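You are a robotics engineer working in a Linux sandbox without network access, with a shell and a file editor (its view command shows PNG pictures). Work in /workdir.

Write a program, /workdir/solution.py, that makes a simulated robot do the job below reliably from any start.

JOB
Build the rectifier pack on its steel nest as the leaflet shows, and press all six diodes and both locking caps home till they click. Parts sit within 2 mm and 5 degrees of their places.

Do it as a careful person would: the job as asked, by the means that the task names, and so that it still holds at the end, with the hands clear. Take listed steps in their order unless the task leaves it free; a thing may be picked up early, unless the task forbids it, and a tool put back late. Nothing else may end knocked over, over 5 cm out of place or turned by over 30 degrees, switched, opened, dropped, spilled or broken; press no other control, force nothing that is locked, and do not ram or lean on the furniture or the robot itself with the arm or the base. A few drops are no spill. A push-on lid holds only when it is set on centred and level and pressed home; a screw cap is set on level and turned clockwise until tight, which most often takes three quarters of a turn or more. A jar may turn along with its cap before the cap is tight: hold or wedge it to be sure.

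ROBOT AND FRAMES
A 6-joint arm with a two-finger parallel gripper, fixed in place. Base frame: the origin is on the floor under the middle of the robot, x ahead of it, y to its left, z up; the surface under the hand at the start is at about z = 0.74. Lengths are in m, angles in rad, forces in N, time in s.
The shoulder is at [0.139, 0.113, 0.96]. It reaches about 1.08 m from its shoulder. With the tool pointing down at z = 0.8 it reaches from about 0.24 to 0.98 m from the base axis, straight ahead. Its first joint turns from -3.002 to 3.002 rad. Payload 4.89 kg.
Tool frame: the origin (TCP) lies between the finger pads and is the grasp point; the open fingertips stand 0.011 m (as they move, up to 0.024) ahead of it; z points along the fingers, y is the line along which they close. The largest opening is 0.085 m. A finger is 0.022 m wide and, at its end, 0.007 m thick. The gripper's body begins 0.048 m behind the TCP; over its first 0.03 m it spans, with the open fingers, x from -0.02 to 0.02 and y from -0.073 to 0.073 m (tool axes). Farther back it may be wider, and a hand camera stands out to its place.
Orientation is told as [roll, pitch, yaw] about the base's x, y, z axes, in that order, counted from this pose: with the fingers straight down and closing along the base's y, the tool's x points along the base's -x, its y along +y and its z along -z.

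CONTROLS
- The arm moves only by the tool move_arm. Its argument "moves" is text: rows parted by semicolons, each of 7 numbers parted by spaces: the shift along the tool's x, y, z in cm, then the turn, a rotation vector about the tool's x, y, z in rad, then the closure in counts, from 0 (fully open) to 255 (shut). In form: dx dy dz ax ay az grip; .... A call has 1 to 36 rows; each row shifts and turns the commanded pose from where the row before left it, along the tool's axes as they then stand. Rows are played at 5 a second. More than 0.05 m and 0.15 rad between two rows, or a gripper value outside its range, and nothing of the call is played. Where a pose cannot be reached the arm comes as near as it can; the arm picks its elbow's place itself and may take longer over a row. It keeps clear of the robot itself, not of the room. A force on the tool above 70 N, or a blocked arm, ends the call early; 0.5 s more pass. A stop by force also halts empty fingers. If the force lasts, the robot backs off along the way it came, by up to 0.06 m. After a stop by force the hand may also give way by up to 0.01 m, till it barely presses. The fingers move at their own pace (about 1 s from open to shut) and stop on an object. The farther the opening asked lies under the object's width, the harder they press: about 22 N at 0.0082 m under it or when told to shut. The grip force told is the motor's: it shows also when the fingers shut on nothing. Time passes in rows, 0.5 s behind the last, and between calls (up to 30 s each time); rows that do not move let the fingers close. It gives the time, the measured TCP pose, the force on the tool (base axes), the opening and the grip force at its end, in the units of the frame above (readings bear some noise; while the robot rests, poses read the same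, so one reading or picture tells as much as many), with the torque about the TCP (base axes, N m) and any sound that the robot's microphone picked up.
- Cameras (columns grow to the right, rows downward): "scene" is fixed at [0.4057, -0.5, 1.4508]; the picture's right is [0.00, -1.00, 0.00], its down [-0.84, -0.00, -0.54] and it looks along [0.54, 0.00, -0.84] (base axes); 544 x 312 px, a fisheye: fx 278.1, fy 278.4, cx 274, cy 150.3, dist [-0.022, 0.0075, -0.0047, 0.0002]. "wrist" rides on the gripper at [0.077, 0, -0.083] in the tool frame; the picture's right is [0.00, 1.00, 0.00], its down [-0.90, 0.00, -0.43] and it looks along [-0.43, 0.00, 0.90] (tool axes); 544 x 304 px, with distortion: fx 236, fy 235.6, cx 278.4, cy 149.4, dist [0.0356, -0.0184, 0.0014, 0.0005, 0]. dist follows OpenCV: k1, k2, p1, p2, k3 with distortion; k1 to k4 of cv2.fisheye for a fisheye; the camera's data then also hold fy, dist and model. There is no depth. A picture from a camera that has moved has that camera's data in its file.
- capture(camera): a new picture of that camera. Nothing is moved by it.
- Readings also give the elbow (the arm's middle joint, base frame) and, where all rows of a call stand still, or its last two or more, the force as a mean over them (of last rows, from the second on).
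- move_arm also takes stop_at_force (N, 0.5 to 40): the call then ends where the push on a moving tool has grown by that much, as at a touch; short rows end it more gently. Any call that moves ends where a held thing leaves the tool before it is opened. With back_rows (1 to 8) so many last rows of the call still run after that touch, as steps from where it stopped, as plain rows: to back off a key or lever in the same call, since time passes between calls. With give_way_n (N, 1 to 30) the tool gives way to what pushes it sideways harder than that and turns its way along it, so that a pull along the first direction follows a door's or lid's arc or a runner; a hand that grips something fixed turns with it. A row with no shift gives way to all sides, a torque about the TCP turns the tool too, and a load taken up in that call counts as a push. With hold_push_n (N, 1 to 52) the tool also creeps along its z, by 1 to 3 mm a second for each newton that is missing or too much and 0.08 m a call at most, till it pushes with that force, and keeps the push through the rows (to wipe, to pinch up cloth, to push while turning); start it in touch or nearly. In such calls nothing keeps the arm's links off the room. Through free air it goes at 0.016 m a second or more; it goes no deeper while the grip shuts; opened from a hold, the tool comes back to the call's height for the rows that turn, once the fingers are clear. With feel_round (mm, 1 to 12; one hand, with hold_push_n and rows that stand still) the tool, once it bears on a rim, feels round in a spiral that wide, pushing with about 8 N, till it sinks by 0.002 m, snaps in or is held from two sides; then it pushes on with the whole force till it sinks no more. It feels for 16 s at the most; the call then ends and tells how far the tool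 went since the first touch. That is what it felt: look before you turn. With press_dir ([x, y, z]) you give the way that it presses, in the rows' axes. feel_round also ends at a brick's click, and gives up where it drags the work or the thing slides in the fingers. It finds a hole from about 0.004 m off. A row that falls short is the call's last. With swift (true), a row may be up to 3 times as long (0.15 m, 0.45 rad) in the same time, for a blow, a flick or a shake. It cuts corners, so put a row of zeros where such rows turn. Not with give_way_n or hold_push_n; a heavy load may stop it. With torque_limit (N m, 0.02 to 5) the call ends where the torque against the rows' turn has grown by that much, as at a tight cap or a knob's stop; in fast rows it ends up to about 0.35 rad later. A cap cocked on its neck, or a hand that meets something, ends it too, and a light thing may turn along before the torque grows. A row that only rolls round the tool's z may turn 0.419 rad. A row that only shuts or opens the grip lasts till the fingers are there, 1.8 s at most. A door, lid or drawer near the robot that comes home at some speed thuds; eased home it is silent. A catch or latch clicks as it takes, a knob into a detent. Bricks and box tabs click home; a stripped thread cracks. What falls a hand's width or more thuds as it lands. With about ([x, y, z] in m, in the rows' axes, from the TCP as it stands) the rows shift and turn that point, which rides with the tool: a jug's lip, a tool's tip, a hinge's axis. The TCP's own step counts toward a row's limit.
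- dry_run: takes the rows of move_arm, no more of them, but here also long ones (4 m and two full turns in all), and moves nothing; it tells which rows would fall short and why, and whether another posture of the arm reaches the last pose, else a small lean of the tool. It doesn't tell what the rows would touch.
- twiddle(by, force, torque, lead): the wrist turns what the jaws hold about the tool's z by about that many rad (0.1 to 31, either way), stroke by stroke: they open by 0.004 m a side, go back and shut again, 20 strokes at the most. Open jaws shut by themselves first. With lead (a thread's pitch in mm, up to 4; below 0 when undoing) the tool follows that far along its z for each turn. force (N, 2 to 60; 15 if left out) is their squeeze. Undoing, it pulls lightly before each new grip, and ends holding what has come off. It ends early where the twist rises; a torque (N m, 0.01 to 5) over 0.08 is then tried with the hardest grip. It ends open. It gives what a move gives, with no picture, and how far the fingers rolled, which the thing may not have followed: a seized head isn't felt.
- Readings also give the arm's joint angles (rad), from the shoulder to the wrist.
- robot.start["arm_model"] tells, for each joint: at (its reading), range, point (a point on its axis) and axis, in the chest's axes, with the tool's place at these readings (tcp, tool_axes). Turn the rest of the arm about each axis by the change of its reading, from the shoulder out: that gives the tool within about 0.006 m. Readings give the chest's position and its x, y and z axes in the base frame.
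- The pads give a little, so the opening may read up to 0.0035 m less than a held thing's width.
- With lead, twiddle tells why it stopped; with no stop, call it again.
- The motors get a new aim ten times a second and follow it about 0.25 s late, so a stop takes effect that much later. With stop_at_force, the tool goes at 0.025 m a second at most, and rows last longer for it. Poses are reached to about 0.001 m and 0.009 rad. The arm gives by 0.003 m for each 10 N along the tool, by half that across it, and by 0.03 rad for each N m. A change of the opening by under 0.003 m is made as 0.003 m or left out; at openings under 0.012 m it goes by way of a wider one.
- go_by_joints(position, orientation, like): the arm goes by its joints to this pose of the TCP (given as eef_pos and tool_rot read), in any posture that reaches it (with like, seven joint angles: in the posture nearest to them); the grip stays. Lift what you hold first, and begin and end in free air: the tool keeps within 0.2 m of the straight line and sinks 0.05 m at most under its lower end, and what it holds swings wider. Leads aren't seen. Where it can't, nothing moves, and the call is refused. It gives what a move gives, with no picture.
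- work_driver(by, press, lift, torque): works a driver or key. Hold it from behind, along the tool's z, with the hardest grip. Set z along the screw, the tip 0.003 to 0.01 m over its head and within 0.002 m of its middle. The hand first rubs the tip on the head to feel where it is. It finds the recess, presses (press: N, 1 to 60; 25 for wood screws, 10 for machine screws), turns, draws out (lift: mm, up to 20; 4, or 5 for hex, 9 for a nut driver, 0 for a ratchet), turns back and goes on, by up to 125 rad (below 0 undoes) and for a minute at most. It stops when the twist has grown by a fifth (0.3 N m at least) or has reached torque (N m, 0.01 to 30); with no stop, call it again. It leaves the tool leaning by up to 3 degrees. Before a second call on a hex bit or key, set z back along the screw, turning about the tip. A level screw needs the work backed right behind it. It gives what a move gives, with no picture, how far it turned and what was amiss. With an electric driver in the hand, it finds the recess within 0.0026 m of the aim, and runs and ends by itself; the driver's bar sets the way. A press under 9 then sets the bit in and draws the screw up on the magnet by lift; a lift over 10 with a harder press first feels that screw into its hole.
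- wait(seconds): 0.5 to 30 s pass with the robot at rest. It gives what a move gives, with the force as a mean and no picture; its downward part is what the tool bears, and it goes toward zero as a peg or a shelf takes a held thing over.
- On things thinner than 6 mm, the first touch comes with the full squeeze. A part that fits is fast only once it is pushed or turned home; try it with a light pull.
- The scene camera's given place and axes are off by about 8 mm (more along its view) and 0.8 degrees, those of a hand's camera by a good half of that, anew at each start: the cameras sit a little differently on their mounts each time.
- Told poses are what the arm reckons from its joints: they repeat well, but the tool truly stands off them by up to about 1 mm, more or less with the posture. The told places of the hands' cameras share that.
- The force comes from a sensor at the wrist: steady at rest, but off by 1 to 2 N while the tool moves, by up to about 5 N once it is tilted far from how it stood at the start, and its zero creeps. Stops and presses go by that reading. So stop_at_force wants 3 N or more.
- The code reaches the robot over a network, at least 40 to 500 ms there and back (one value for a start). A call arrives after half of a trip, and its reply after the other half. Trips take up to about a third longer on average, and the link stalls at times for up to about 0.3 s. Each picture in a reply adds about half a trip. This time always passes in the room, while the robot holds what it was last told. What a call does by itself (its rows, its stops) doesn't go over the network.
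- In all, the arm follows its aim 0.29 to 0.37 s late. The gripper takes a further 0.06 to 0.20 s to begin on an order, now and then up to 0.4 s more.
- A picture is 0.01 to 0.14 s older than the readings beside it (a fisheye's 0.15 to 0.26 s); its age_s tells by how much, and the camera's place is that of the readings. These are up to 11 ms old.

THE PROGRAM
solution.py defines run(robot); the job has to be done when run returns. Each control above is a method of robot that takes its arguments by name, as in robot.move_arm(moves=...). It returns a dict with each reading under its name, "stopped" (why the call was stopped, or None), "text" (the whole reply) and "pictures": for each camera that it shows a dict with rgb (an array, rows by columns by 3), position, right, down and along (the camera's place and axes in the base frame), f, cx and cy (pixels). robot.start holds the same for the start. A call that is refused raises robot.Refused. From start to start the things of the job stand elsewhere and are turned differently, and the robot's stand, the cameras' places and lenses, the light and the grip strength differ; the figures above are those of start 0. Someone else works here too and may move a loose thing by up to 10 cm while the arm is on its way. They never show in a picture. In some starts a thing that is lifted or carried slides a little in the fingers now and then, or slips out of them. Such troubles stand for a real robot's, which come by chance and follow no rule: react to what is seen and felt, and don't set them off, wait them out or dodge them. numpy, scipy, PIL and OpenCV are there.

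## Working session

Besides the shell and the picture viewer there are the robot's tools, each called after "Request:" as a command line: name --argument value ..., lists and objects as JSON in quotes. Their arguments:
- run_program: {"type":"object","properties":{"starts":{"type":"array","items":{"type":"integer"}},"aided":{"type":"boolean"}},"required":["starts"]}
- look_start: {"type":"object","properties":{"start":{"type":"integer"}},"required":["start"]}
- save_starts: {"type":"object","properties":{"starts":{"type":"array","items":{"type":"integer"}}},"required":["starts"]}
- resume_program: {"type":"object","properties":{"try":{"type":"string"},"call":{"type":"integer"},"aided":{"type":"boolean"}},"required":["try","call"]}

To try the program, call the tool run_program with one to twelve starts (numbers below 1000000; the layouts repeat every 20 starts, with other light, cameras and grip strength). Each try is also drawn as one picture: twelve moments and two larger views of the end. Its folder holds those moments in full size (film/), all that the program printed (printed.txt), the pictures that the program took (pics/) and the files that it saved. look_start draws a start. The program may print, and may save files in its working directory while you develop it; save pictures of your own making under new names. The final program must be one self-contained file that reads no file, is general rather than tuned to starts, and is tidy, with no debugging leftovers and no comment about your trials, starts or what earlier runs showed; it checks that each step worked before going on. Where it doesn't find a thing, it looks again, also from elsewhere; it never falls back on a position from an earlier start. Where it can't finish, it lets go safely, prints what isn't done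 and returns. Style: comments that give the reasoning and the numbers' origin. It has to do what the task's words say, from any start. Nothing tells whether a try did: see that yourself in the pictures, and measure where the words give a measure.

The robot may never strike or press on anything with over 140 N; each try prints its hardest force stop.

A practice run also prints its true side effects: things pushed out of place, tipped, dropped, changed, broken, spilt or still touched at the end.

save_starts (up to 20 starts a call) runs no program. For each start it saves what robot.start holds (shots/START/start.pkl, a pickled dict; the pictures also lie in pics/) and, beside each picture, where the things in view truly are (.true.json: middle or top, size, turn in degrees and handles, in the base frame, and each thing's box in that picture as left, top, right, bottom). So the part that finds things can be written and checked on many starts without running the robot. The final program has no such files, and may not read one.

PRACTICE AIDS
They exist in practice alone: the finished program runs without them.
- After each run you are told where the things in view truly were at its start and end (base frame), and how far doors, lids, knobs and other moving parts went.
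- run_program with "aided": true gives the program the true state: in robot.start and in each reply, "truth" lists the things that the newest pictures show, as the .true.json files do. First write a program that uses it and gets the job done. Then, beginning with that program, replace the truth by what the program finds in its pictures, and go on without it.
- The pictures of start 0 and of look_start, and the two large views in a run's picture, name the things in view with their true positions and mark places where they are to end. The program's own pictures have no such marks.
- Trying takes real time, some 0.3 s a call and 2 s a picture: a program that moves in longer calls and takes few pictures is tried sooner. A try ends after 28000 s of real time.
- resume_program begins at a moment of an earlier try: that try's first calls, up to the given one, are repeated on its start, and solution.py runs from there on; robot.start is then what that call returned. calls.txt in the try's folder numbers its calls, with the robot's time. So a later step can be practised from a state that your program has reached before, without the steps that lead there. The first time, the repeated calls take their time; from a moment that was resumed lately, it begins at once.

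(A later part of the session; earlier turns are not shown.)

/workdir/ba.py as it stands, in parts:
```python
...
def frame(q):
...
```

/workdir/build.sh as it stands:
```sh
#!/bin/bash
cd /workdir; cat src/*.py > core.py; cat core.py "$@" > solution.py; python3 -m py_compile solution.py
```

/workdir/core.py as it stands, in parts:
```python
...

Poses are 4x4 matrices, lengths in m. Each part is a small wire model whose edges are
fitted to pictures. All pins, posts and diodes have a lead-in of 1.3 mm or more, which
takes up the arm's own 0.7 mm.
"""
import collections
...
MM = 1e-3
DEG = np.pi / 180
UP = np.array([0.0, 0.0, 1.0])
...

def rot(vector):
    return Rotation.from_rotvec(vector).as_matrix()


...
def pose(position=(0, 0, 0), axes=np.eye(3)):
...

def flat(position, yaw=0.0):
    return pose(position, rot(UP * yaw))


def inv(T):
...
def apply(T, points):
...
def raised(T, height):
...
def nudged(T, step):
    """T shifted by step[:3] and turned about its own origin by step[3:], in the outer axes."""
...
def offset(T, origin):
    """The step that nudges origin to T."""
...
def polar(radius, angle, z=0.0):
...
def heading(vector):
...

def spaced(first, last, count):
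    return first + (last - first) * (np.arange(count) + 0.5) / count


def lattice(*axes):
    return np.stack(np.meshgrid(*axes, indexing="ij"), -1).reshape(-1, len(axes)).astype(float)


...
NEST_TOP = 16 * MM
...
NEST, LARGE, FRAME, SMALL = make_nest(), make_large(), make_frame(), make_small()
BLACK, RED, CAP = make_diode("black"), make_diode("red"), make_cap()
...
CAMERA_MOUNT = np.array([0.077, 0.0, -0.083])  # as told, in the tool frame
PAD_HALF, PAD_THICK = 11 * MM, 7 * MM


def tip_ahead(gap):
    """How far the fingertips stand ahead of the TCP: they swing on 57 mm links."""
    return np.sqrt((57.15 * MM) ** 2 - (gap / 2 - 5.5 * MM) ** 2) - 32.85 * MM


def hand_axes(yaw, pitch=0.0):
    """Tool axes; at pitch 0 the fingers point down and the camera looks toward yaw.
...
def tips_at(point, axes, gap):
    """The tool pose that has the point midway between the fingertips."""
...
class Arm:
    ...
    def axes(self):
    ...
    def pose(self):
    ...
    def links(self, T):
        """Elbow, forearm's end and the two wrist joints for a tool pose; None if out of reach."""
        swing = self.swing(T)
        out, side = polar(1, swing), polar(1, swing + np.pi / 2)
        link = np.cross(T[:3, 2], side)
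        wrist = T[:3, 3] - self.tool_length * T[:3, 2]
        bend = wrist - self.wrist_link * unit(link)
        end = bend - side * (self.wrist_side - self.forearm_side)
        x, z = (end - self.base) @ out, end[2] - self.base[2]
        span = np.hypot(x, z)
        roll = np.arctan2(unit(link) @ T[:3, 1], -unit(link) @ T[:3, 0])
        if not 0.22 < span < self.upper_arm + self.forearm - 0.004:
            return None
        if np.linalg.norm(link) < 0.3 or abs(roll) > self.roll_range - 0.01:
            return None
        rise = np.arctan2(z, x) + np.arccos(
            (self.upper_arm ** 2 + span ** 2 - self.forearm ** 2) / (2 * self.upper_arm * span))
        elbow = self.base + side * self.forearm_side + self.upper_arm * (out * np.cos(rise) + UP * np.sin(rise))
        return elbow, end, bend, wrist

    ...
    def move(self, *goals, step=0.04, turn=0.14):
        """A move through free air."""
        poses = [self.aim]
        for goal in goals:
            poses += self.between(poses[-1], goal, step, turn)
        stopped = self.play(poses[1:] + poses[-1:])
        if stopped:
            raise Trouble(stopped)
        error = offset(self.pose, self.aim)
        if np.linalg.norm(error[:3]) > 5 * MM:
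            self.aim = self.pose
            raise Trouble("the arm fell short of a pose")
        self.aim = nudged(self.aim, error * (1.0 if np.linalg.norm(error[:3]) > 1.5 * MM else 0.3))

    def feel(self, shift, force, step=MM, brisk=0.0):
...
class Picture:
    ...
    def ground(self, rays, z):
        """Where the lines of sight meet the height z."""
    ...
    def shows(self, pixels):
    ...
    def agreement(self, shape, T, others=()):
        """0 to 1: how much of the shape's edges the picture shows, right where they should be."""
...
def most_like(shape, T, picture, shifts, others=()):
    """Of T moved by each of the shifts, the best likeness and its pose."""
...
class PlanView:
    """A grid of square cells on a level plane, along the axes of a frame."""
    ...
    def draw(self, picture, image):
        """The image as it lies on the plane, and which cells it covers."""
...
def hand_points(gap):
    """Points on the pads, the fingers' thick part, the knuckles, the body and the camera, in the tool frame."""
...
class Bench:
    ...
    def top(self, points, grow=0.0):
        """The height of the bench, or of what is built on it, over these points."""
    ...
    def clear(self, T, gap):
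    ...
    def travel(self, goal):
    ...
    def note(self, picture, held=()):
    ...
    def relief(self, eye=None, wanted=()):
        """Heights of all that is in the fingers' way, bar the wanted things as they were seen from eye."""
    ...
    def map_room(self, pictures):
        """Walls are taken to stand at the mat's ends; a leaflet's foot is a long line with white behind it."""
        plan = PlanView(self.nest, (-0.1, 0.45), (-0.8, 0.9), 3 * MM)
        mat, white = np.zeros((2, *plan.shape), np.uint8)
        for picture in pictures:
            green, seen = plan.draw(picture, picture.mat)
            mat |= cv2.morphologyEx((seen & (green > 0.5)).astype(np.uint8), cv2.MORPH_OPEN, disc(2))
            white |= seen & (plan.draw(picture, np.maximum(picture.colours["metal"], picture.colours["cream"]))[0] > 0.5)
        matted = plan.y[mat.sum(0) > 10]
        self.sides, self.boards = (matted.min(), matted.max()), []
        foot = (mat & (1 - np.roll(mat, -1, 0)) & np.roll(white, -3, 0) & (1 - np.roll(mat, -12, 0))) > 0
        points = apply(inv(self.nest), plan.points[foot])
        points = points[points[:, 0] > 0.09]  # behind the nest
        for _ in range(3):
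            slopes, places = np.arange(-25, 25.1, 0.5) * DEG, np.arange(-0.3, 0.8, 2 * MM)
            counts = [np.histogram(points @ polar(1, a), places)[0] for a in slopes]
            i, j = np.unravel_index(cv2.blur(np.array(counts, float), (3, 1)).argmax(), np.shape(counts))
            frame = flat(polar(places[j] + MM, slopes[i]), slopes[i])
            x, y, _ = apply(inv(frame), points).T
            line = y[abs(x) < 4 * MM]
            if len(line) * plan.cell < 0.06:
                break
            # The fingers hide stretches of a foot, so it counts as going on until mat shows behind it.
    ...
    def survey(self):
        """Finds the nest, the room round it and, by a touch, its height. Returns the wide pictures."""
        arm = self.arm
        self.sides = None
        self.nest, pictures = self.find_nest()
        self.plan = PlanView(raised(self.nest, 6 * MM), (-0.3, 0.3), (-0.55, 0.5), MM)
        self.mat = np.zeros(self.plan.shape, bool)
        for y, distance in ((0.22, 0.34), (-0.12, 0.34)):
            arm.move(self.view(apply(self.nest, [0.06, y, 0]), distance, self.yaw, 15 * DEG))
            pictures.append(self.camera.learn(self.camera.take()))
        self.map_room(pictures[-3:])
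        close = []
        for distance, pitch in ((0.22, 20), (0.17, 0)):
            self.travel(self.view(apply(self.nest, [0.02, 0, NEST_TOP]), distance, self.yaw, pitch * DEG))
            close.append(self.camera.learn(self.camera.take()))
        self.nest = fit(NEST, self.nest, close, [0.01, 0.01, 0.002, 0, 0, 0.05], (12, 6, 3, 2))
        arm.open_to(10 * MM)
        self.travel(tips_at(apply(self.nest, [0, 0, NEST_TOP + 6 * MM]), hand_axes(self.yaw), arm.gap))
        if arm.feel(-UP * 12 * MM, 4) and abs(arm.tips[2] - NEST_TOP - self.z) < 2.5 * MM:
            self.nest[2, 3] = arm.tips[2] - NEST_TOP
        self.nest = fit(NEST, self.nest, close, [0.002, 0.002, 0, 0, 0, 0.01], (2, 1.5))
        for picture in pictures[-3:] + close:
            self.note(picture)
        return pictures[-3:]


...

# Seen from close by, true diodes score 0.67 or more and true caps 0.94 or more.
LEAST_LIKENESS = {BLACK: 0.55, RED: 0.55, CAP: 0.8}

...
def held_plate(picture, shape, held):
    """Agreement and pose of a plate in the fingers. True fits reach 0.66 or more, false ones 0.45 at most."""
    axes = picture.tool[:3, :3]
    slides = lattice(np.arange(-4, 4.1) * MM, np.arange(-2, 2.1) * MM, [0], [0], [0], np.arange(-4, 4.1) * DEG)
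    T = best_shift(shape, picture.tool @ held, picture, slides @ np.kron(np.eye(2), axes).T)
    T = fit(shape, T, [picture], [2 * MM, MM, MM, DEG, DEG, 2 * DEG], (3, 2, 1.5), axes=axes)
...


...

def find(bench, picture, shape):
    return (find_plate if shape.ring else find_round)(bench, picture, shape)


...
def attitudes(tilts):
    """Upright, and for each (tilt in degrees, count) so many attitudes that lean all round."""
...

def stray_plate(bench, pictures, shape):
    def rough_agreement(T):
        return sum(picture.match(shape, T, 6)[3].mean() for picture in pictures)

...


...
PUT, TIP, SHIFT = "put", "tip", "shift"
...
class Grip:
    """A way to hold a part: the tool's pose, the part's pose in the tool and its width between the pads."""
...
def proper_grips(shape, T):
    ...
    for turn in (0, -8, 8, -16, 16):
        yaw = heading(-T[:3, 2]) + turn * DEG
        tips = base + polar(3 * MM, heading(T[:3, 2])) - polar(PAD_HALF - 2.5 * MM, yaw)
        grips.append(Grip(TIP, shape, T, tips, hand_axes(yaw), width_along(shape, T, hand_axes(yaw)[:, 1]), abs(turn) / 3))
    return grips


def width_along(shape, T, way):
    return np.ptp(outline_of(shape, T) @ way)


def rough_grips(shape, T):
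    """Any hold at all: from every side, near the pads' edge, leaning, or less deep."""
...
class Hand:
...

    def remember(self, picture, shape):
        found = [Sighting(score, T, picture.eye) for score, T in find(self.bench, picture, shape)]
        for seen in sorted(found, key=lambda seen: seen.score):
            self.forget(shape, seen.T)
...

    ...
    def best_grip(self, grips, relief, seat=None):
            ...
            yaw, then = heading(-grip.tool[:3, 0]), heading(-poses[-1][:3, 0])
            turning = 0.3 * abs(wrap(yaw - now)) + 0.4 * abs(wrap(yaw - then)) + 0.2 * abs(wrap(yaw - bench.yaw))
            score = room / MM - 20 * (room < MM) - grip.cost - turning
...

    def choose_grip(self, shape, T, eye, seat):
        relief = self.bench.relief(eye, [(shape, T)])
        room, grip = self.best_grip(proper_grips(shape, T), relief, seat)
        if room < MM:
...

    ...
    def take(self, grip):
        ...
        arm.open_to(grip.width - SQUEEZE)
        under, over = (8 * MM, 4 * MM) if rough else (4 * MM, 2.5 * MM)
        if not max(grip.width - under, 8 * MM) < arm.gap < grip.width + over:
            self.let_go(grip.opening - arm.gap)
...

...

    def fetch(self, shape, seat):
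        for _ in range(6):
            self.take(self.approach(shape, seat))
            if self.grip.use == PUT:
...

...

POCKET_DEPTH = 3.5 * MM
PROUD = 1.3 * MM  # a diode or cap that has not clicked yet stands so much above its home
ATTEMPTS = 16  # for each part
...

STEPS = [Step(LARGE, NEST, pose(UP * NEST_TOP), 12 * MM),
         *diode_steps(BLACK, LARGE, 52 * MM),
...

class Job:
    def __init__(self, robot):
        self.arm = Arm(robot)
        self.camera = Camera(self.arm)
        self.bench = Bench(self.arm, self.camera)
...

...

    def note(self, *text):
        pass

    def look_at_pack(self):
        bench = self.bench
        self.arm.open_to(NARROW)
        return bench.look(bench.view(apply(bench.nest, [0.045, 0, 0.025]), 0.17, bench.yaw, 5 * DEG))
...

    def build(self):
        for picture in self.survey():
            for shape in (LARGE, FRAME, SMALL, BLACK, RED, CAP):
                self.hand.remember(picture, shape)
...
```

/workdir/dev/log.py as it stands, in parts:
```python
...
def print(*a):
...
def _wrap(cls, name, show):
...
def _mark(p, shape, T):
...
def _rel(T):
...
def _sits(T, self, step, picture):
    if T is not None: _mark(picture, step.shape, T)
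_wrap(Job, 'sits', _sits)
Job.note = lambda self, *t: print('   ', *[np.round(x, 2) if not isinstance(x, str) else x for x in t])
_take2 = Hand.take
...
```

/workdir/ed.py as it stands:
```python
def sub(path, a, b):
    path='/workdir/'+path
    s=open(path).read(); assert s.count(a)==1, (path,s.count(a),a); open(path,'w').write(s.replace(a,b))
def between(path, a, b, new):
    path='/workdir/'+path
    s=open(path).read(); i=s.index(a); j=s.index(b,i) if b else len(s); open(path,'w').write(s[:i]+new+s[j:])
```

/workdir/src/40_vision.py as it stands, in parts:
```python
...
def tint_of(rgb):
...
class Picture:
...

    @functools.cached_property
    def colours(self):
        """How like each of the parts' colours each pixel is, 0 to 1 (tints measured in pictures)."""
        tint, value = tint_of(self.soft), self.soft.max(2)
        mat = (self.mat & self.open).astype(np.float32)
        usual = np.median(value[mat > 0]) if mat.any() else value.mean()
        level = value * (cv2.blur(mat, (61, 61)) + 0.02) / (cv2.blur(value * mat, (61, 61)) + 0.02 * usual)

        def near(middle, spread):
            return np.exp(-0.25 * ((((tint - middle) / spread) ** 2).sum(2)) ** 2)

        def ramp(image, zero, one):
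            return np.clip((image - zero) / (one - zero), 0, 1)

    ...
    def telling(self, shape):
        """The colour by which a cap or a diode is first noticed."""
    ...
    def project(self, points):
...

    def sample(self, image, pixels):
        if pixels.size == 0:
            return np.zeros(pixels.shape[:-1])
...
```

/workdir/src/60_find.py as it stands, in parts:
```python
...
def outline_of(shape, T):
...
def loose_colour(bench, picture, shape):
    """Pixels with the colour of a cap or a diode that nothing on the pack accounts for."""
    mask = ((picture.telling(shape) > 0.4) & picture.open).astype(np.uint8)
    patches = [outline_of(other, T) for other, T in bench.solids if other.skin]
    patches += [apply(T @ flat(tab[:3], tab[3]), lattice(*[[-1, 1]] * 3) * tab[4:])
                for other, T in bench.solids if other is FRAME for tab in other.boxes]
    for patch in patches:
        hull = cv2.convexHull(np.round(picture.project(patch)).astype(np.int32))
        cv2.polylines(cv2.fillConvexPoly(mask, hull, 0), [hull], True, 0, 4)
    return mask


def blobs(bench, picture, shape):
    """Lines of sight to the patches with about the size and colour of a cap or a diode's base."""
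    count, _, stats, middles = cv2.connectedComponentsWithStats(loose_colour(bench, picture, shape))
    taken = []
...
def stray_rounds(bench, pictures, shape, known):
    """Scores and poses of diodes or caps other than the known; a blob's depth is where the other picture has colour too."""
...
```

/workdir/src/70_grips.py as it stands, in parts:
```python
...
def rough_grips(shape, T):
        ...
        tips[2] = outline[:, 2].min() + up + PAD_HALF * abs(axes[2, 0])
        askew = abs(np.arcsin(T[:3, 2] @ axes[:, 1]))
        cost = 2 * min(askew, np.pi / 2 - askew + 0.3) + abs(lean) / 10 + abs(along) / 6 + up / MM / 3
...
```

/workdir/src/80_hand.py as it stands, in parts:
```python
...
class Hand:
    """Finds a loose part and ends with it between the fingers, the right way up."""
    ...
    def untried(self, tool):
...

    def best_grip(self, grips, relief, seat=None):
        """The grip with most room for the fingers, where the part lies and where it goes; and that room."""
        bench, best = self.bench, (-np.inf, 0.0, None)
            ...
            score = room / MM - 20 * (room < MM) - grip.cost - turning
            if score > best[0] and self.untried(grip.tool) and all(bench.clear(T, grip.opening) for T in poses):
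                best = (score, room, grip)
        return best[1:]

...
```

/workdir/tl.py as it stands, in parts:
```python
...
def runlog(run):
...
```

```bash
cd /workdir && cp -r src old/src_021 && cat > e2.py <<'E'
from ed import *
sub('src/40_vision.py','''    @functools.cached_property
    def colours(self):
        """How like each of the parts' colours each pixel is, 0 to 1 (tints measured in pictures)."""
        tint, value = tint_of(self.soft), self.soft.max(2)
        mat = (self.mat & self.open).astype(np.float32)
        usual = np.median(value[mat > 0]) if mat.any() else value.mean()
        level = value * (cv2.blur(mat, (61, 61)) + 0.02) / (cv2.blur(value * mat, (61, 61)) + 0.02 * usual)

''','''    @functools.cached_property
    def level(self):
        """Each pixel's brightness over that of the mat nearby, which takes out most of the shadows."""
        value, mat = self.soft.max(2), (self.mat & self.open).astype(np.float32)
        usual = np.median(value[mat > 0]) if mat.any() else value.mean()
        return value * (cv2.blur(mat, (61, 61)) + 0.02) / (cv2.blur(value * mat, (61, 61)) + 0.02 * usual)

    @functools.cached_property
    def colours(self):
        """How like each of the parts' colours each pixel is, 0 to 1 (tints measured in pictures)."""
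        tint, level = tint_of(self.soft), self.level

''')
sub('src/60_find.py','''    for patch in patches:
        hull = cv2.convexHull(np.round(picture.project(patch)).astype(np.int32))
        cv2.polylines(cv2.fillConvexPoly(mask, hull, 0), [hull], True, 0, 4)
    return mask
''','''    for patch in patches:
        mask &= ~picture.covered_by(patch)
    if shape is CAP:  # the nest's steel has much the same tint, but a level under 1.2, where a cap has 1.8
        mask &= ~picture.covered_by(outline_of(NEST, bench.nest)) | (picture.level > 1.2)
    return mask.astype(np.uint8)
''')
sub('src/60_find.py','''    mask = ((picture.telling(shape) > 0.4) & picture.open).astype(np.uint8)
''','''    mask = (picture.telling(shape) > 0.4) & picture.open
''')
sub('src/40_vision.py','''    def sample(self, image, pixels):
''','''    def covered_by(self, points):
        """The pixels in and just round the hull of the points."""
        hull = cv2.convexHull(np.round(self.project(points)).astype(np.int32))
        inside = cv2.fillConvexPoly(np.zeros(self.mat.shape, np.uint8), hull, 1)
        return cv2.polylines(inside, [hull], True, 1, 4) > 0

    def sample(self, image, pixels):
''')
sub('src/70_grips.py','abs(np.arcsin(T[:3, 2] @ axes[:, 1]))','np.arcsin(min(1.0, abs(T[:3, 2] @ axes[:, 1])))')
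E
python3 e2.py && ./build.sh && cat > t_m.py <<'E'
from tl import *
from t_ba import built_at
for run,i,n in (('021_start16',80,11),('021_start16',91,11),('021_start9',92,10),('021_start9',98,10),('021_start9',134,10)):
    L,b,P=runlog(run); ps=[P(i),P(i+1)]; t=time.time()
    b.built=b.built[:n]
    print(run,i,len(b.built),[(round(s,2),(inv(b.nest)@T)[:3,3]*1000,(inv(b.nest)@T)[:3,2]) for s,T in stray_rounds(b,ps,CAP,[])],time.time()-t)
E
python3 t_m.py
```

```text
021_start16 80 11 [(np.float64(0.79), array([-29.54,  10.03,  16.24]), array([-0.  ,  0.01,  1.  ]))] 6.585268497467041
021_start16 91 11 [(np.float64(0.81), array([-29.52,   9.9 ,  17.02]), array([-0.02,  0.02,  1.  ]))] 6.747046709060669
021_start9 92 10 [(np.float64(1.02), array([ 15.65, -56.43,  29.39]), array([-0.71,  0.39,  0.59]))] 6.874182939529419
021_start9 98 10 [(np.float64(0.95), array([ 17.83, -54.35,  28.09]), array([-0.3 ,  0.95,  0.04]))] 6.640551567077637
021_start9 134 10 [(np.float64(0.94), array([ 19.02, -53.38,  28.22]), array([-0.35,  0.93,  0.11]))] 6.6320273876190186
```

```bash
cd /workdir && cat runs/0{1[5-9],2}*/log.txt 2>/dev/null | grep "free locking cap" | awk '{printf "%.1f\n", $4}' | sort -n | uniq -c; grep -H "free locking cap 0.[5-7]" runs/0*/log.txt | cut -c1-150 | head -20; cat runs/020*/log.txt | grep "found locking cap" | awk '{printf "%.2f\n", $4}' | sort -n | head -8 | xargs;  cat runs/020*/log.txt | grep "found .* diode" | awk '{printf "%.2f\n", $4}' | sort -n | head -8 | xargs
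```

```text
     10 0.0
     52 0.1
    167 0.2
     46 0.3
     33 0.4
      9 0.5
      8 0.6
      6 0.7
      9 0.8
     12 0.9
     13 1.0
      2 1.1
runs/018_start4/log.txt:   free locking cap 0.65 [ 26.7 339.8  22.2] yaw -168.5 z [-0.99 -0.09 -0.09]
runs/018_start4/log.txt:   free locking cap 0.59 [ 20.7 333.4  22. ] yaw 85.7 z [-0.17  0.94  0.31]
runs/018_start4/log.txt:   free locking cap 0.56 [ 20.8 333.   22. ] yaw 93.1 z [-0.11  0.99  0.08]
runs/018_start4/log.txt:   free locking cap 0.54 [ 20.7 333.   22.5] yaw -87.4 z [-0.1   0.99  0.07]
runs/018_start4/log.txt:   free locking cap 0.62 [ 17.6 337.   16.2] yaw -161.8 z [0.73 0.27 0.63]
runs/018_start4/log.txt:   free locking cap 0.55 [ 26.9 339.8  22.2] yaw 10.8 z [-1.   -0.09 -0.02]
runs/018_start4/log.txt:   free locking cap 0.57 [ 20.9 333.   22.3] yaw 93.1 z [-0.11  0.99  0.08]
runs/018_start4/log.txt:   free locking cap 0.67 [ 28.2 338.5  18.9] yaw 177.0 z [-0.99 -0.09 -0.14]
runs/018_start4/log.txt:   free locking cap 0.64 [ 26.9 339.8  21.5] yaw -167.9 z [-0.99 -0.09 -0.06]
runs/018_start4/log.txt:   free locking cap 0.59 [ 27.2 339.6  21.6] yaw -159.4 z [-1.   -0.08  0.02]
runs/018_start4/log.txt:   free locking cap 0.67 [ 26.4 339.6  22.6] yaw -171.0 z [-0.98 -0.07 -0.18]
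runs/018_start4/log.txt:   free locking cap 0.66 [ 28.2 338.3  18.6] yaw -169.4 z [-0.99 -0.1  -0.13]
runs/020_start28/log.txt:   free locking cap 0.52 [-16.5  46.6  19.2] yaw -162.0 z [0.81 0.35 0.47]
runs/021_start16/log.txt:   free locking cap 0.64 [ 26.8 340.1  21.5] yaw 17.2 z [-0.99 -0.1  -0.03]
runs/021_start16/log.txt:   free locking cap 0.67 [ 28.6 338.6  17.4] yaw 11.4 z [-0.99 -0.1  -0.05]
runs/021_start9/log.txt:   free locking cap 0.67 [ 14.1 -52.9  39.8] yaw 89.8 z [ 0.15  0.39 -0.91]
runs/021_start9/log.txt:   free locking cap 0.79 [ 12.6 -41.9  36.1] yaw -90.4 z [ 0.35 -0.78 -0.51]
0.86 0.86 0.86 0.92 0.92 0.93 0.94 0.94
0.55 0.56 0.56 0.56 0.57 0.57 0.57 0.58
```

```bash
cd /workdir && cat > e2.py <<'E'
from ed import *
sub('src/80_hand.py','''    def best_grip(self, grips, relief, seat=None):
''','''    def catches_pack(self, grip):
        """Whether the closing pads would take a fin or a post along with the part, and so lift the pack."""
        points = apply(grip.tool, hand_points(grip.width))
        return (self.bench.top(points, MM) > points[:, 2] + 1.5 * MM).any()

    def best_grip(self, grips, relief, seat=None):
''')
sub('src/80_hand.py','''            if score > best[0] and self.untried(grip.tool) and all(bench.clear(T, grip.opening) for T in poses):
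                best = (score, room, grip)
''','''            if (score > best[0] and self.untried(grip.tool) and not self.catches_pack(grip)
                    and all(bench.clear(T, grip.opening) for T in poses)):
                best = (score, room, grip)
''')
E
python3 e2.py && ./build.sh && cat > t_m.py <<'E'
from tl import *
import types
L,b,P=runlog('021_start12'); b.built=b.built[:2]
ps=[P(15),P(16)]
T=max(stray_rounds(b,ps,BLACK,[]),key=lambda g:g[0])[1]
b.plan=PlanView(raised(b.nest,6*MM),(-0.3,0.3),(-0.55,0.5),MM); b.mat=np.ones(b.plan.shape,bool)
b.arm=types.SimpleNamespace(aim=ps[1].tool); b.clear=lambda *a:True
h=Hand(b); relief=b.relief()
for veto in (True,False):
    if not veto: h.catches_pack=lambda g:False
    t=time.time(); room,g=h.best_grip(rough_grips(BLACK,T),relief)
    print(room*1000,(inv(b.nest)@g.tool)[:3,3]*1000,(inv(b.nest)@g.tool)[:3,:3].ravel(),g.width,g.opening,g.cost,time.time()-t)
E
python3 t_m.py
```

```text
Traceback (most recent call last):
  File "/workdir/t_m.py", line 11, in <module>
    t=time.time(); room,g=h.best_grip(rough_grips(BLACK,T),relief)
                          ~~~~~~~~~~~^^^^^^^^^^^^^^^^^^^^^^^^^^^^^
  File "/workdir/core.py", line 1633, in best_grip
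    poses = [grip.tool, bench.above(grip.tool)] + ([grip.tool_for(seat)] if grip.use == PUT else [])
                        ~~~~~~~~~~~^^^^^^^^^^^
  File "/workdir/core.py", line 991, in above
    return shifted(T, T[:3, 2] * (self.aloft(T)[2, 3] - T[2, 3]) / T[2, 2])
                                  ~~~~~~~~~~^^^
  File "/workdir/core.py", line 987, in aloft
    return raised(T, max(0.0, self.z + TRAVEL - apply(T, UP * tip_ahead(self.arm.gap))[2]))
                                                                        ^^^^^^^^^^^^
AttributeError: 'types.SimpleNamespace' object has no attribute 'gap'
```

```bash
cd /workdir && sed -i 's/aim=ps\[1\].tool)/aim=ps[1].tool,gap=0.005)/' t_m.py && python3 t_m.py
```

```text
3.196900011971593 [18.9  51.02 50.54] [-0.71 -0.5  -0.5  -0.41  0.87 -0.29  0.57  0.   -0.82] 0.019374025772269415 0.030374025772269414 7.748710260498031 0.7340459823608398
2.0000000949949026 [13.28 48.95 46.45] [-0.97 -0.26  0.   -0.26  0.97  0.    0.    0.   -1.  ] 0.01752651400291924 0.02852651400291924 1.9223777094622259 0.5614566802978516
```

```bash
cd /workdir && awk 'length>120{print FILENAME":"FNR": "$0}' src/*.py; grep -n "self.note(\"" src/*.py; grep -n "attitudes" src/*.py; python3 -m pyflakes core.py 2>&1 | head; python3 -m pycodestyle --max-line-length=120 core.py 2>&1 | head; grep -n -i "trial\|earlier\|start [0-9]\|runs\b" src/*.py
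```

```text
src/50_bench.py:224:             white |= seen & (plan.draw(picture, np.maximum(picture.colours["metal"], picture.colours["cream"]))[0] > 0.5)
src/60_find.py:194:     """Scores and poses of diodes or caps other than the known; a blob's depth is where the other picture has colour too."""
src/60_find.py:218:     cell, low, size = 3 * MM, np.r_[pictures[0].ground(np.array([UP]), bench.z)[0, :2] - 0.18, bench.z - 0.015], (120, 120, 32)
src/70_grips.py:60:         grips.append(Grip(TIP, shape, T, tips, hand_axes(yaw), width_along(shape, T, hand_axes(yaw)[:, 1]), abs(turn) / 3))
src/80_hand.py:206:             score, T = most_like(shape, picture.tool @ before, picture, np.outer(np.arange(-6, 6.1, 0.25) * MM, axes[:, 0]))
src/90_job.py:55:        self.note("pack", picture.agreement(pack, nest, held), offset(nest, bench.nest) * 1000)
src/90_job.py:71:                self.note("left", left / MM, offset(arm.pose, goal) * 1000)
src/90_job.py:94:            self.note("sits", picture.agreement(shape, T), offset(T, seat) * 1000)
src/90_job.py:99:            self.note("sits", 0.25 + picture.sample(picture.colours["cream"], post).mean())
src/90_job.py:103:        self.note("sits", score)
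src/90_job.py:118:                self.note("press", height / MM)
src/60_find.py:180:    guesses = [best(axes, point, wide) for axes in attitudes(((25, 6), (55, 10), (90, 14), (120, 10)))]
src/60_find.py:210:def attitudes(tilts):
src/60_find.py:211:    """Upright, and for each (tilt in degrees, count) so many attitudes that lean all round."""
src/60_find.py:228:    for axes in attitudes(((10, 6), (20, 12), (30, 18), (42, 18))):
src/80_hand.py:214:    def free_spot(self, attitudes):
src/80_hand.py:215:        """The tool's pose, in one of these attitudes (the first is best), that sets the held part on bare mat."""
src/80_hand.py:224:        for rank, axes in enumerate(attitudes):
src/80_hand.py:259:        attitudes = [rot(UP * (yaw + turn * DEG)) @ axes for turn in (0, 45, -45, 90, -90)]
src/80_hand.py:260:        T = self.set_down(self.free_spot(attitudes), (26 if grip.shape.ring else 14) * MM)
src/80_hand.py:268:        attitudes = [hand_axes(swing + turn * DEG, TILT) for turn in (90, 75, 60)]
src/80_hand.py:269:        bench.travel(raised(self.free_spot(attitudes), 30 * MM))
src/80_hand.py:273:        self.expect(grip.shape, at_rest(grip.shape, self.set_down(self.free_spot(attitudes), 8 * MM), bench.z))
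python3.13: No module named pyflakes
python3.13: No module named pycodestyle
src/90_job.py:62:        # pocket or over the post, and drops the rest; the fingers may meet the fins even earlier.
```

```bash
cd /workdir && cat > e2.py <<'E'
from ed import *
B,S,A,V,N,F,G,H,J=[f'src/{n}.py' for n in ('10_base','20_shapes','30_arm','40_vision','50_bench','60_find','70_grips','80_hand','90_job')]

# ---- base
sub(B,'''Poses are 4x4 matrices, lengths in m. Each part is a small wire model whose edges are
fitted to pictures. All pins, posts and diodes have a lead-in of 1.3 mm or more, which
takes up the arm's own 0.7 mm.
"""''','''Each part is looked for, gripped (a diode or cap that lies on its side is stood up first),
measured in the fingers, lowered by feel and looked at in its place; diodes and caps are
then pressed till they click. After any mishap the part is looked for anew.

Poses are 4x4 matrices, lengths in m. Each part is a small wire model whose edges are
fitted to pictures. All pins, posts and diodes have a lead-in of 1.3 mm or more, which
takes up the arm's own 0.7 mm. "Plates" are the two heat sinks and the lead frame.
"""''')
sub(B,'''def rot(vector):
''','''# ---------------------------------------------------------------- geometry

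def rot(vector):
''')
sub(B,'''def flat(position, yaw=0.0):
''','''def flat(position, yaw=0.0):
    """A level pose."""
''')
sub(B,'''def spaced(first, last, count):
''','''def spaced(first, last, count):
    """The middles of so many equal stretches."""
''')
sub(B,'''def lattice(*axes):
''','''def lattice(*axes):
    """Every combination of the values, one to a row."""
''')

# ---- arm
sub(A,'''PAD_HALF, PAD_THICK = 11 * MM, 7 * MM
''','''PAD_HALF, PAD_THICK = 11 * MM, 7 * MM  # as told
''')
sub(A,'''    """How far the fingertips stand ahead of the TCP: they swing on 57 mm links."""''',
'''    """How far the fingertips stand ahead of the TCP (11 mm open, 24 mm shut): they swing on 57 mm links."""''')
sub(A,'''        if not 0.22 < span < self.upper_arm + self.forearm - 0.004:
            return None
        if np.linalg.norm(link) < 0.3 or abs(roll) > self.roll_range - 0.01:
''','''        if not 0.22 < span < self.upper_arm + self.forearm - 0.004:  # folded onto itself, or stretched out
            return None
        if np.linalg.norm(link) < 0.3 or abs(roll) > self.roll_range - 0.01:  # wrist singular, or at its stop
''')
sub(A,'''        """A move through free air."""
''','''        """A move through free air, in rows just under the limit of 0.05 m and 0.15 rad."""
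''')
sub(A,'''        self.aim = nudged(self.aim, error * (1.0 if np.linalg.norm(error[:3]) > 1.5 * MM else 0.3))
''','''        # A small error is mostly the joints' play, which the next move does not repeat.
        self.aim = nudged(self.aim, error * (1.0 if np.linalg.norm(error[:3]) > 1.5 * MM else 0.3))
''')

# ---- bench
sub(N,'''            white |= seen & (plan.draw(picture, np.maximum(picture.colours["metal"], picture.colours["cream"]))[0] > 0.5)
''','''            pale = np.maximum(picture.colours["metal"], picture.colours["cream"])
            white |= seen & (plan.draw(picture, pale)[0] > 0.5)
''')
sub(N,'''        for _ in range(3):
            slopes, places =''','''        for _ in range(3):  # a Hough transform, one line at a time
            slopes, places =''')
sub(N,'''        """Walls are taken to stand at the mat's ends; a leaflet's foot is a long line with white behind it."""
''','''        """Finds what the arm must keep off.

        Walls are taken to stand at the mat's ends. A leaflet's foot is a long, straight
        edge of the mat with white behind it.
        """
''')
sub(N,'''        self.travel(tips_at(apply(self.nest, [0, 0, NEST_TOP + 6 * MM]), hand_axes(self.yaw), arm.gap))
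''','''        # Pictures give the height only to about 2 mm, too coarse for a 6 mm plate; a touch is better.
        self.travel(tips_at(apply(self.nest, [0, 0, NEST_TOP + 6 * MM]), hand_axes(self.yaw), arm.gap))
''')

# ---- find
sub(F,'''# Seen from close by, true diodes score 0.67 or more and true caps 0.94 or more.
''','''# From close by, a diode's likeness is 0.65 to 0.85 and a cap's 0.85 to 1.1; print on a carton stays below these limits.
''')
sub(F,'''    """Scores and poses of diodes or caps other than the known; a blob's depth is where the other picture has colour too."""
''','''    """Scores and poses of diodes or caps other than the known.

    Along a blob's line of sight, the part is where the other picture has its colour too.
    """
''')
sub(F,'''    cell, low, size = 3 * MM, np.r_[pictures[0].ground(np.array([UP]), bench.z)[0, :2] - 0.18, bench.z - 0.015], (120, 120, 32)
    edges = []
''','''    cell, size, edges = 3 * MM, (120, 120, 32), []
    low = pictures[0].ground(np.array([UP]), bench.z)[0] - [0.18, 0.18, 0.015]  # a box round the picture's middle
''')
sub(F,'def attitudes(tilts):','def leaning(tilts):')
sub(F,'in attitudes(((25, 6)','in leaning(((25, 6)')
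sub(F,'in attitudes(((10, 6)','in leaning(((10, 6)')
sub(F,'''def stray_plate(bench, pictures, shape):
''','''def stray_plate(bench, pictures, shape):
    """Agreement and pose of a plate in any attitude: the arcs give its centre and lean, the rest its turn."""
''')
sub(F,'''    """Agreement and pose of a plate in the fingers. True fits reach 0.66 or more, false ones 0.45 at most."""
''','''    """Agreement and pose of a plate in the fingers; the right pose agrees to 0.65 or more, a wrong one to 0.45."""
''')
sub(F,'''def find(bench, picture, shape):
''','''def find(bench, picture, shape):
    """Scores and poses of such parts that rest on the mat."""
''')

# ---- grips
sub(G,'''        yaw = heading(-T[:3, 2]) + turn * DEG
        tips = base + polar(3 * MM, heading(T[:3, 2])) - polar(PAD_HALF - 2.5 * MM, yaw)
        grips.append(Grip(TIP, shape, T, tips, hand_axes(yaw), width_along(shape, T, hand_axes(yaw)[:, 1]), abs(turn) / 3))
    return grips


def width_along(shape, T, way):
    return np.ptp(outline_of(shape, T) @ way)
''','''        yaw = heading(-T[:3, 2]) + turn * DEG
        tips, axes = base + polar(3 * MM, heading(T[:3, 2])) - polar(PAD_HALF - 2.5 * MM, yaw), hand_axes(yaw)
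        grips.append(Grip(TIP, shape, T, tips, axes, np.ptp(outline_of(shape, T) @ axes[:, 1]), abs(turn) / 3))
    return grips
''')

# ---- hand
sub(H,'''            score, T = most_like(shape, picture.tool @ before, picture, np.outer(np.arange(-6, 6.1, 0.25) * MM, axes[:, 0]))
''','''            along_pads = np.outer(np.arange(-6, 6.1, 0.25) * MM, axes[:, 0])
            _, T = most_like(shape, picture.tool @ before, picture, along_pads)
''')
sub(H,'''    def remember(self, picture, shape):
''','''    def remember(self, picture, shape):
        """Notes and returns the parts of this kind that the picture shows."""
''')
sub(H,'''    def fetch(self, shape, seat):
''','''    def fetch(self, shape, seat):
        """Ends with such a part held so that it can go to its seat; a cap on its top takes three grips."""
''')
sub(H,'''    def choose_grip(self, shape, T, eye, seat):
''','''    def choose_grip(self, shape, T, eye, seat):
        """A proper grip if the fingers have 1 mm of room for one, else one that brings the part into the open."""
''')
sub(H,'''            turning = 0.3''','''            # Room counts in mm; a radian of turning is worth a fraction of one, and under 1 mm is a last resort.
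            turning = 0.3''')
sub(H,'''        under, over = (8 * MM, 4 * MM) if rough else (4 * MM, 2.5 * MM)
''','''        under, over = (8 * MM, 4 * MM) if rough else (4 * MM, 2.5 * MM)  # the pads give by up to 3.5 mm
''')

# ---- job
sub(J,'''        self.note("pack", picture.agreement(pack, nest, held), offset(nest, bench.nest) * 1000)
''','')
sub(J,'''                self.note("left", left / MM, offset(arm.pose, goal) * 1000)
''','')
sub(J,'''            self.note("sits", picture.agreement(shape, T), offset(T, seat) * 1000)
''','')
sub(J,'''            self.note("sits", 0.25 + picture.sample(picture.colours["cream"], post).mean())
''','')
sub(J,'''        self.note("sits", score)
''','')
sub(J,'''                self.note("press", height / MM)
''','')
sub(J,'''    def note(self, *text):
        pass

''','')
sub(J,'''POCKET_DEPTH = 3.5 * MM
''','''POCKET_DEPTH = 3.5 * MM  # down to a diode's home
''')
sub(J,'''STEPS = [''','''# Heights: the sinks are 6 mm thick and the frame 8 mm; the nest's pins are 12 mm long and the posts 22 mm.
STEPS = [''')
sub(J,'''class Job:
''','''class Job:
    """Works through the leaflet's steps and checks each before the next."""

''')
sub(J,'''    def build(self):
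''','''    def build(self):
        """Notes every part that the first look round shows, then fits them in the leaflet's order."""
''')
sub(J,'''    def look_at_pack(self):
''','''    def look_at_pack(self):
        """From just behind the pack, so that all pockets and both posts show beyond the fingertips."""
''')
E
python3 e2.py && ./build.sh && awk 'length>120{print FILENAME":"FNR": "$0}' src/*.py; cat > t_lint.py <<'E'
import ast,re
src=open('core.py').read(); tree=ast.parse(src)
names=set()
for n in ast.walk(tree):
    if isinstance(n,(ast.FunctionDef,ast.ClassDef)): names.add(n.name)
    if isinstance(n,ast.Attribute) and isinstance(n.ctx,ast.Store): names.add(n.attr)
for n in tree.body:
    if isinstance(n,ast.Assign):
        for t in ast.walk(n.targets[0]):
            if isinstance(t,ast.Name): names.add(t.id)
    if isinstance(n,(ast.Import,ast.ImportFrom)): names|={a.name for a in n.names}
for x in sorted(names):
    if len(re.findall(r'\b'+x+r'\b',src))<2: print('unused',x)
top={n.name for n in tree.body if isinstance(n,ast.FunctionDef)}
for f in ast.walk(tree):
    if isinstance(f,ast.FunctionDef):
        st={n.id for n in ast.walk(f) if isinstance(n,ast.Name) and isinstance(n.ctx,ast.Store)}|{a.arg for a in f.args.args}
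        ld={n.id for n in ast.walk(f) if isinstance(n,ast.Name) and isinstance(n.ctx,ast.Load)}
        if st-ld-{'_','self'}: print(f.name,'unused local',st-ld-{'_','self'})
        if st&top: print(f.name,'shadows',st&top)
E
python3 t_lint.py
```

```text
unused numpy
unused run
blobs unused local {'count'}
```

```bash
cd /workdir && cat > e2.py <<'E'
from ed import *
sub('src/60_find.py','count, _, stats, middles = cv2.connectedComponentsWithStats(loose_colour(bench, picture, shape))','stats, middles = cv2.connectedComponentsWithStats(loose_colour(bench, picture, shape))[2:]')
sub('src/60_find.py',"# From close by, a diode's likeness is 0.65 to 0.85 and a cap's 0.85 to 1.1; print on a carton stays below these limits.","# From close by, a diode's likeness is 0.65 to 0.85 and a cap's 0.85 to 1.1; the limits leave room for blur and shade.")
sub('dev/log.py',"Job.note = lambda self, *t: print('   ', *[np.round(x, 2) if not isinstance(x, str) else x for x in t])","""_wrap(Job, 'press', lambda r, *a: print('    press', r))
_wrap(Job, 'sight', lambda r, self, step: print('    sight', _rel(r @ self.hand.grip.held)))""")
sub('dev/log.py',"""    if T is not None: _mark(picture, step.shape, T)
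""","""    print('    sits', 0.0 if T is None else 1.0)
    if T is not None: _mark(picture, step.shape, T)
""")
E
python3 e2.py && ./build.sh dev/log.py
```

```text
(no output)
```

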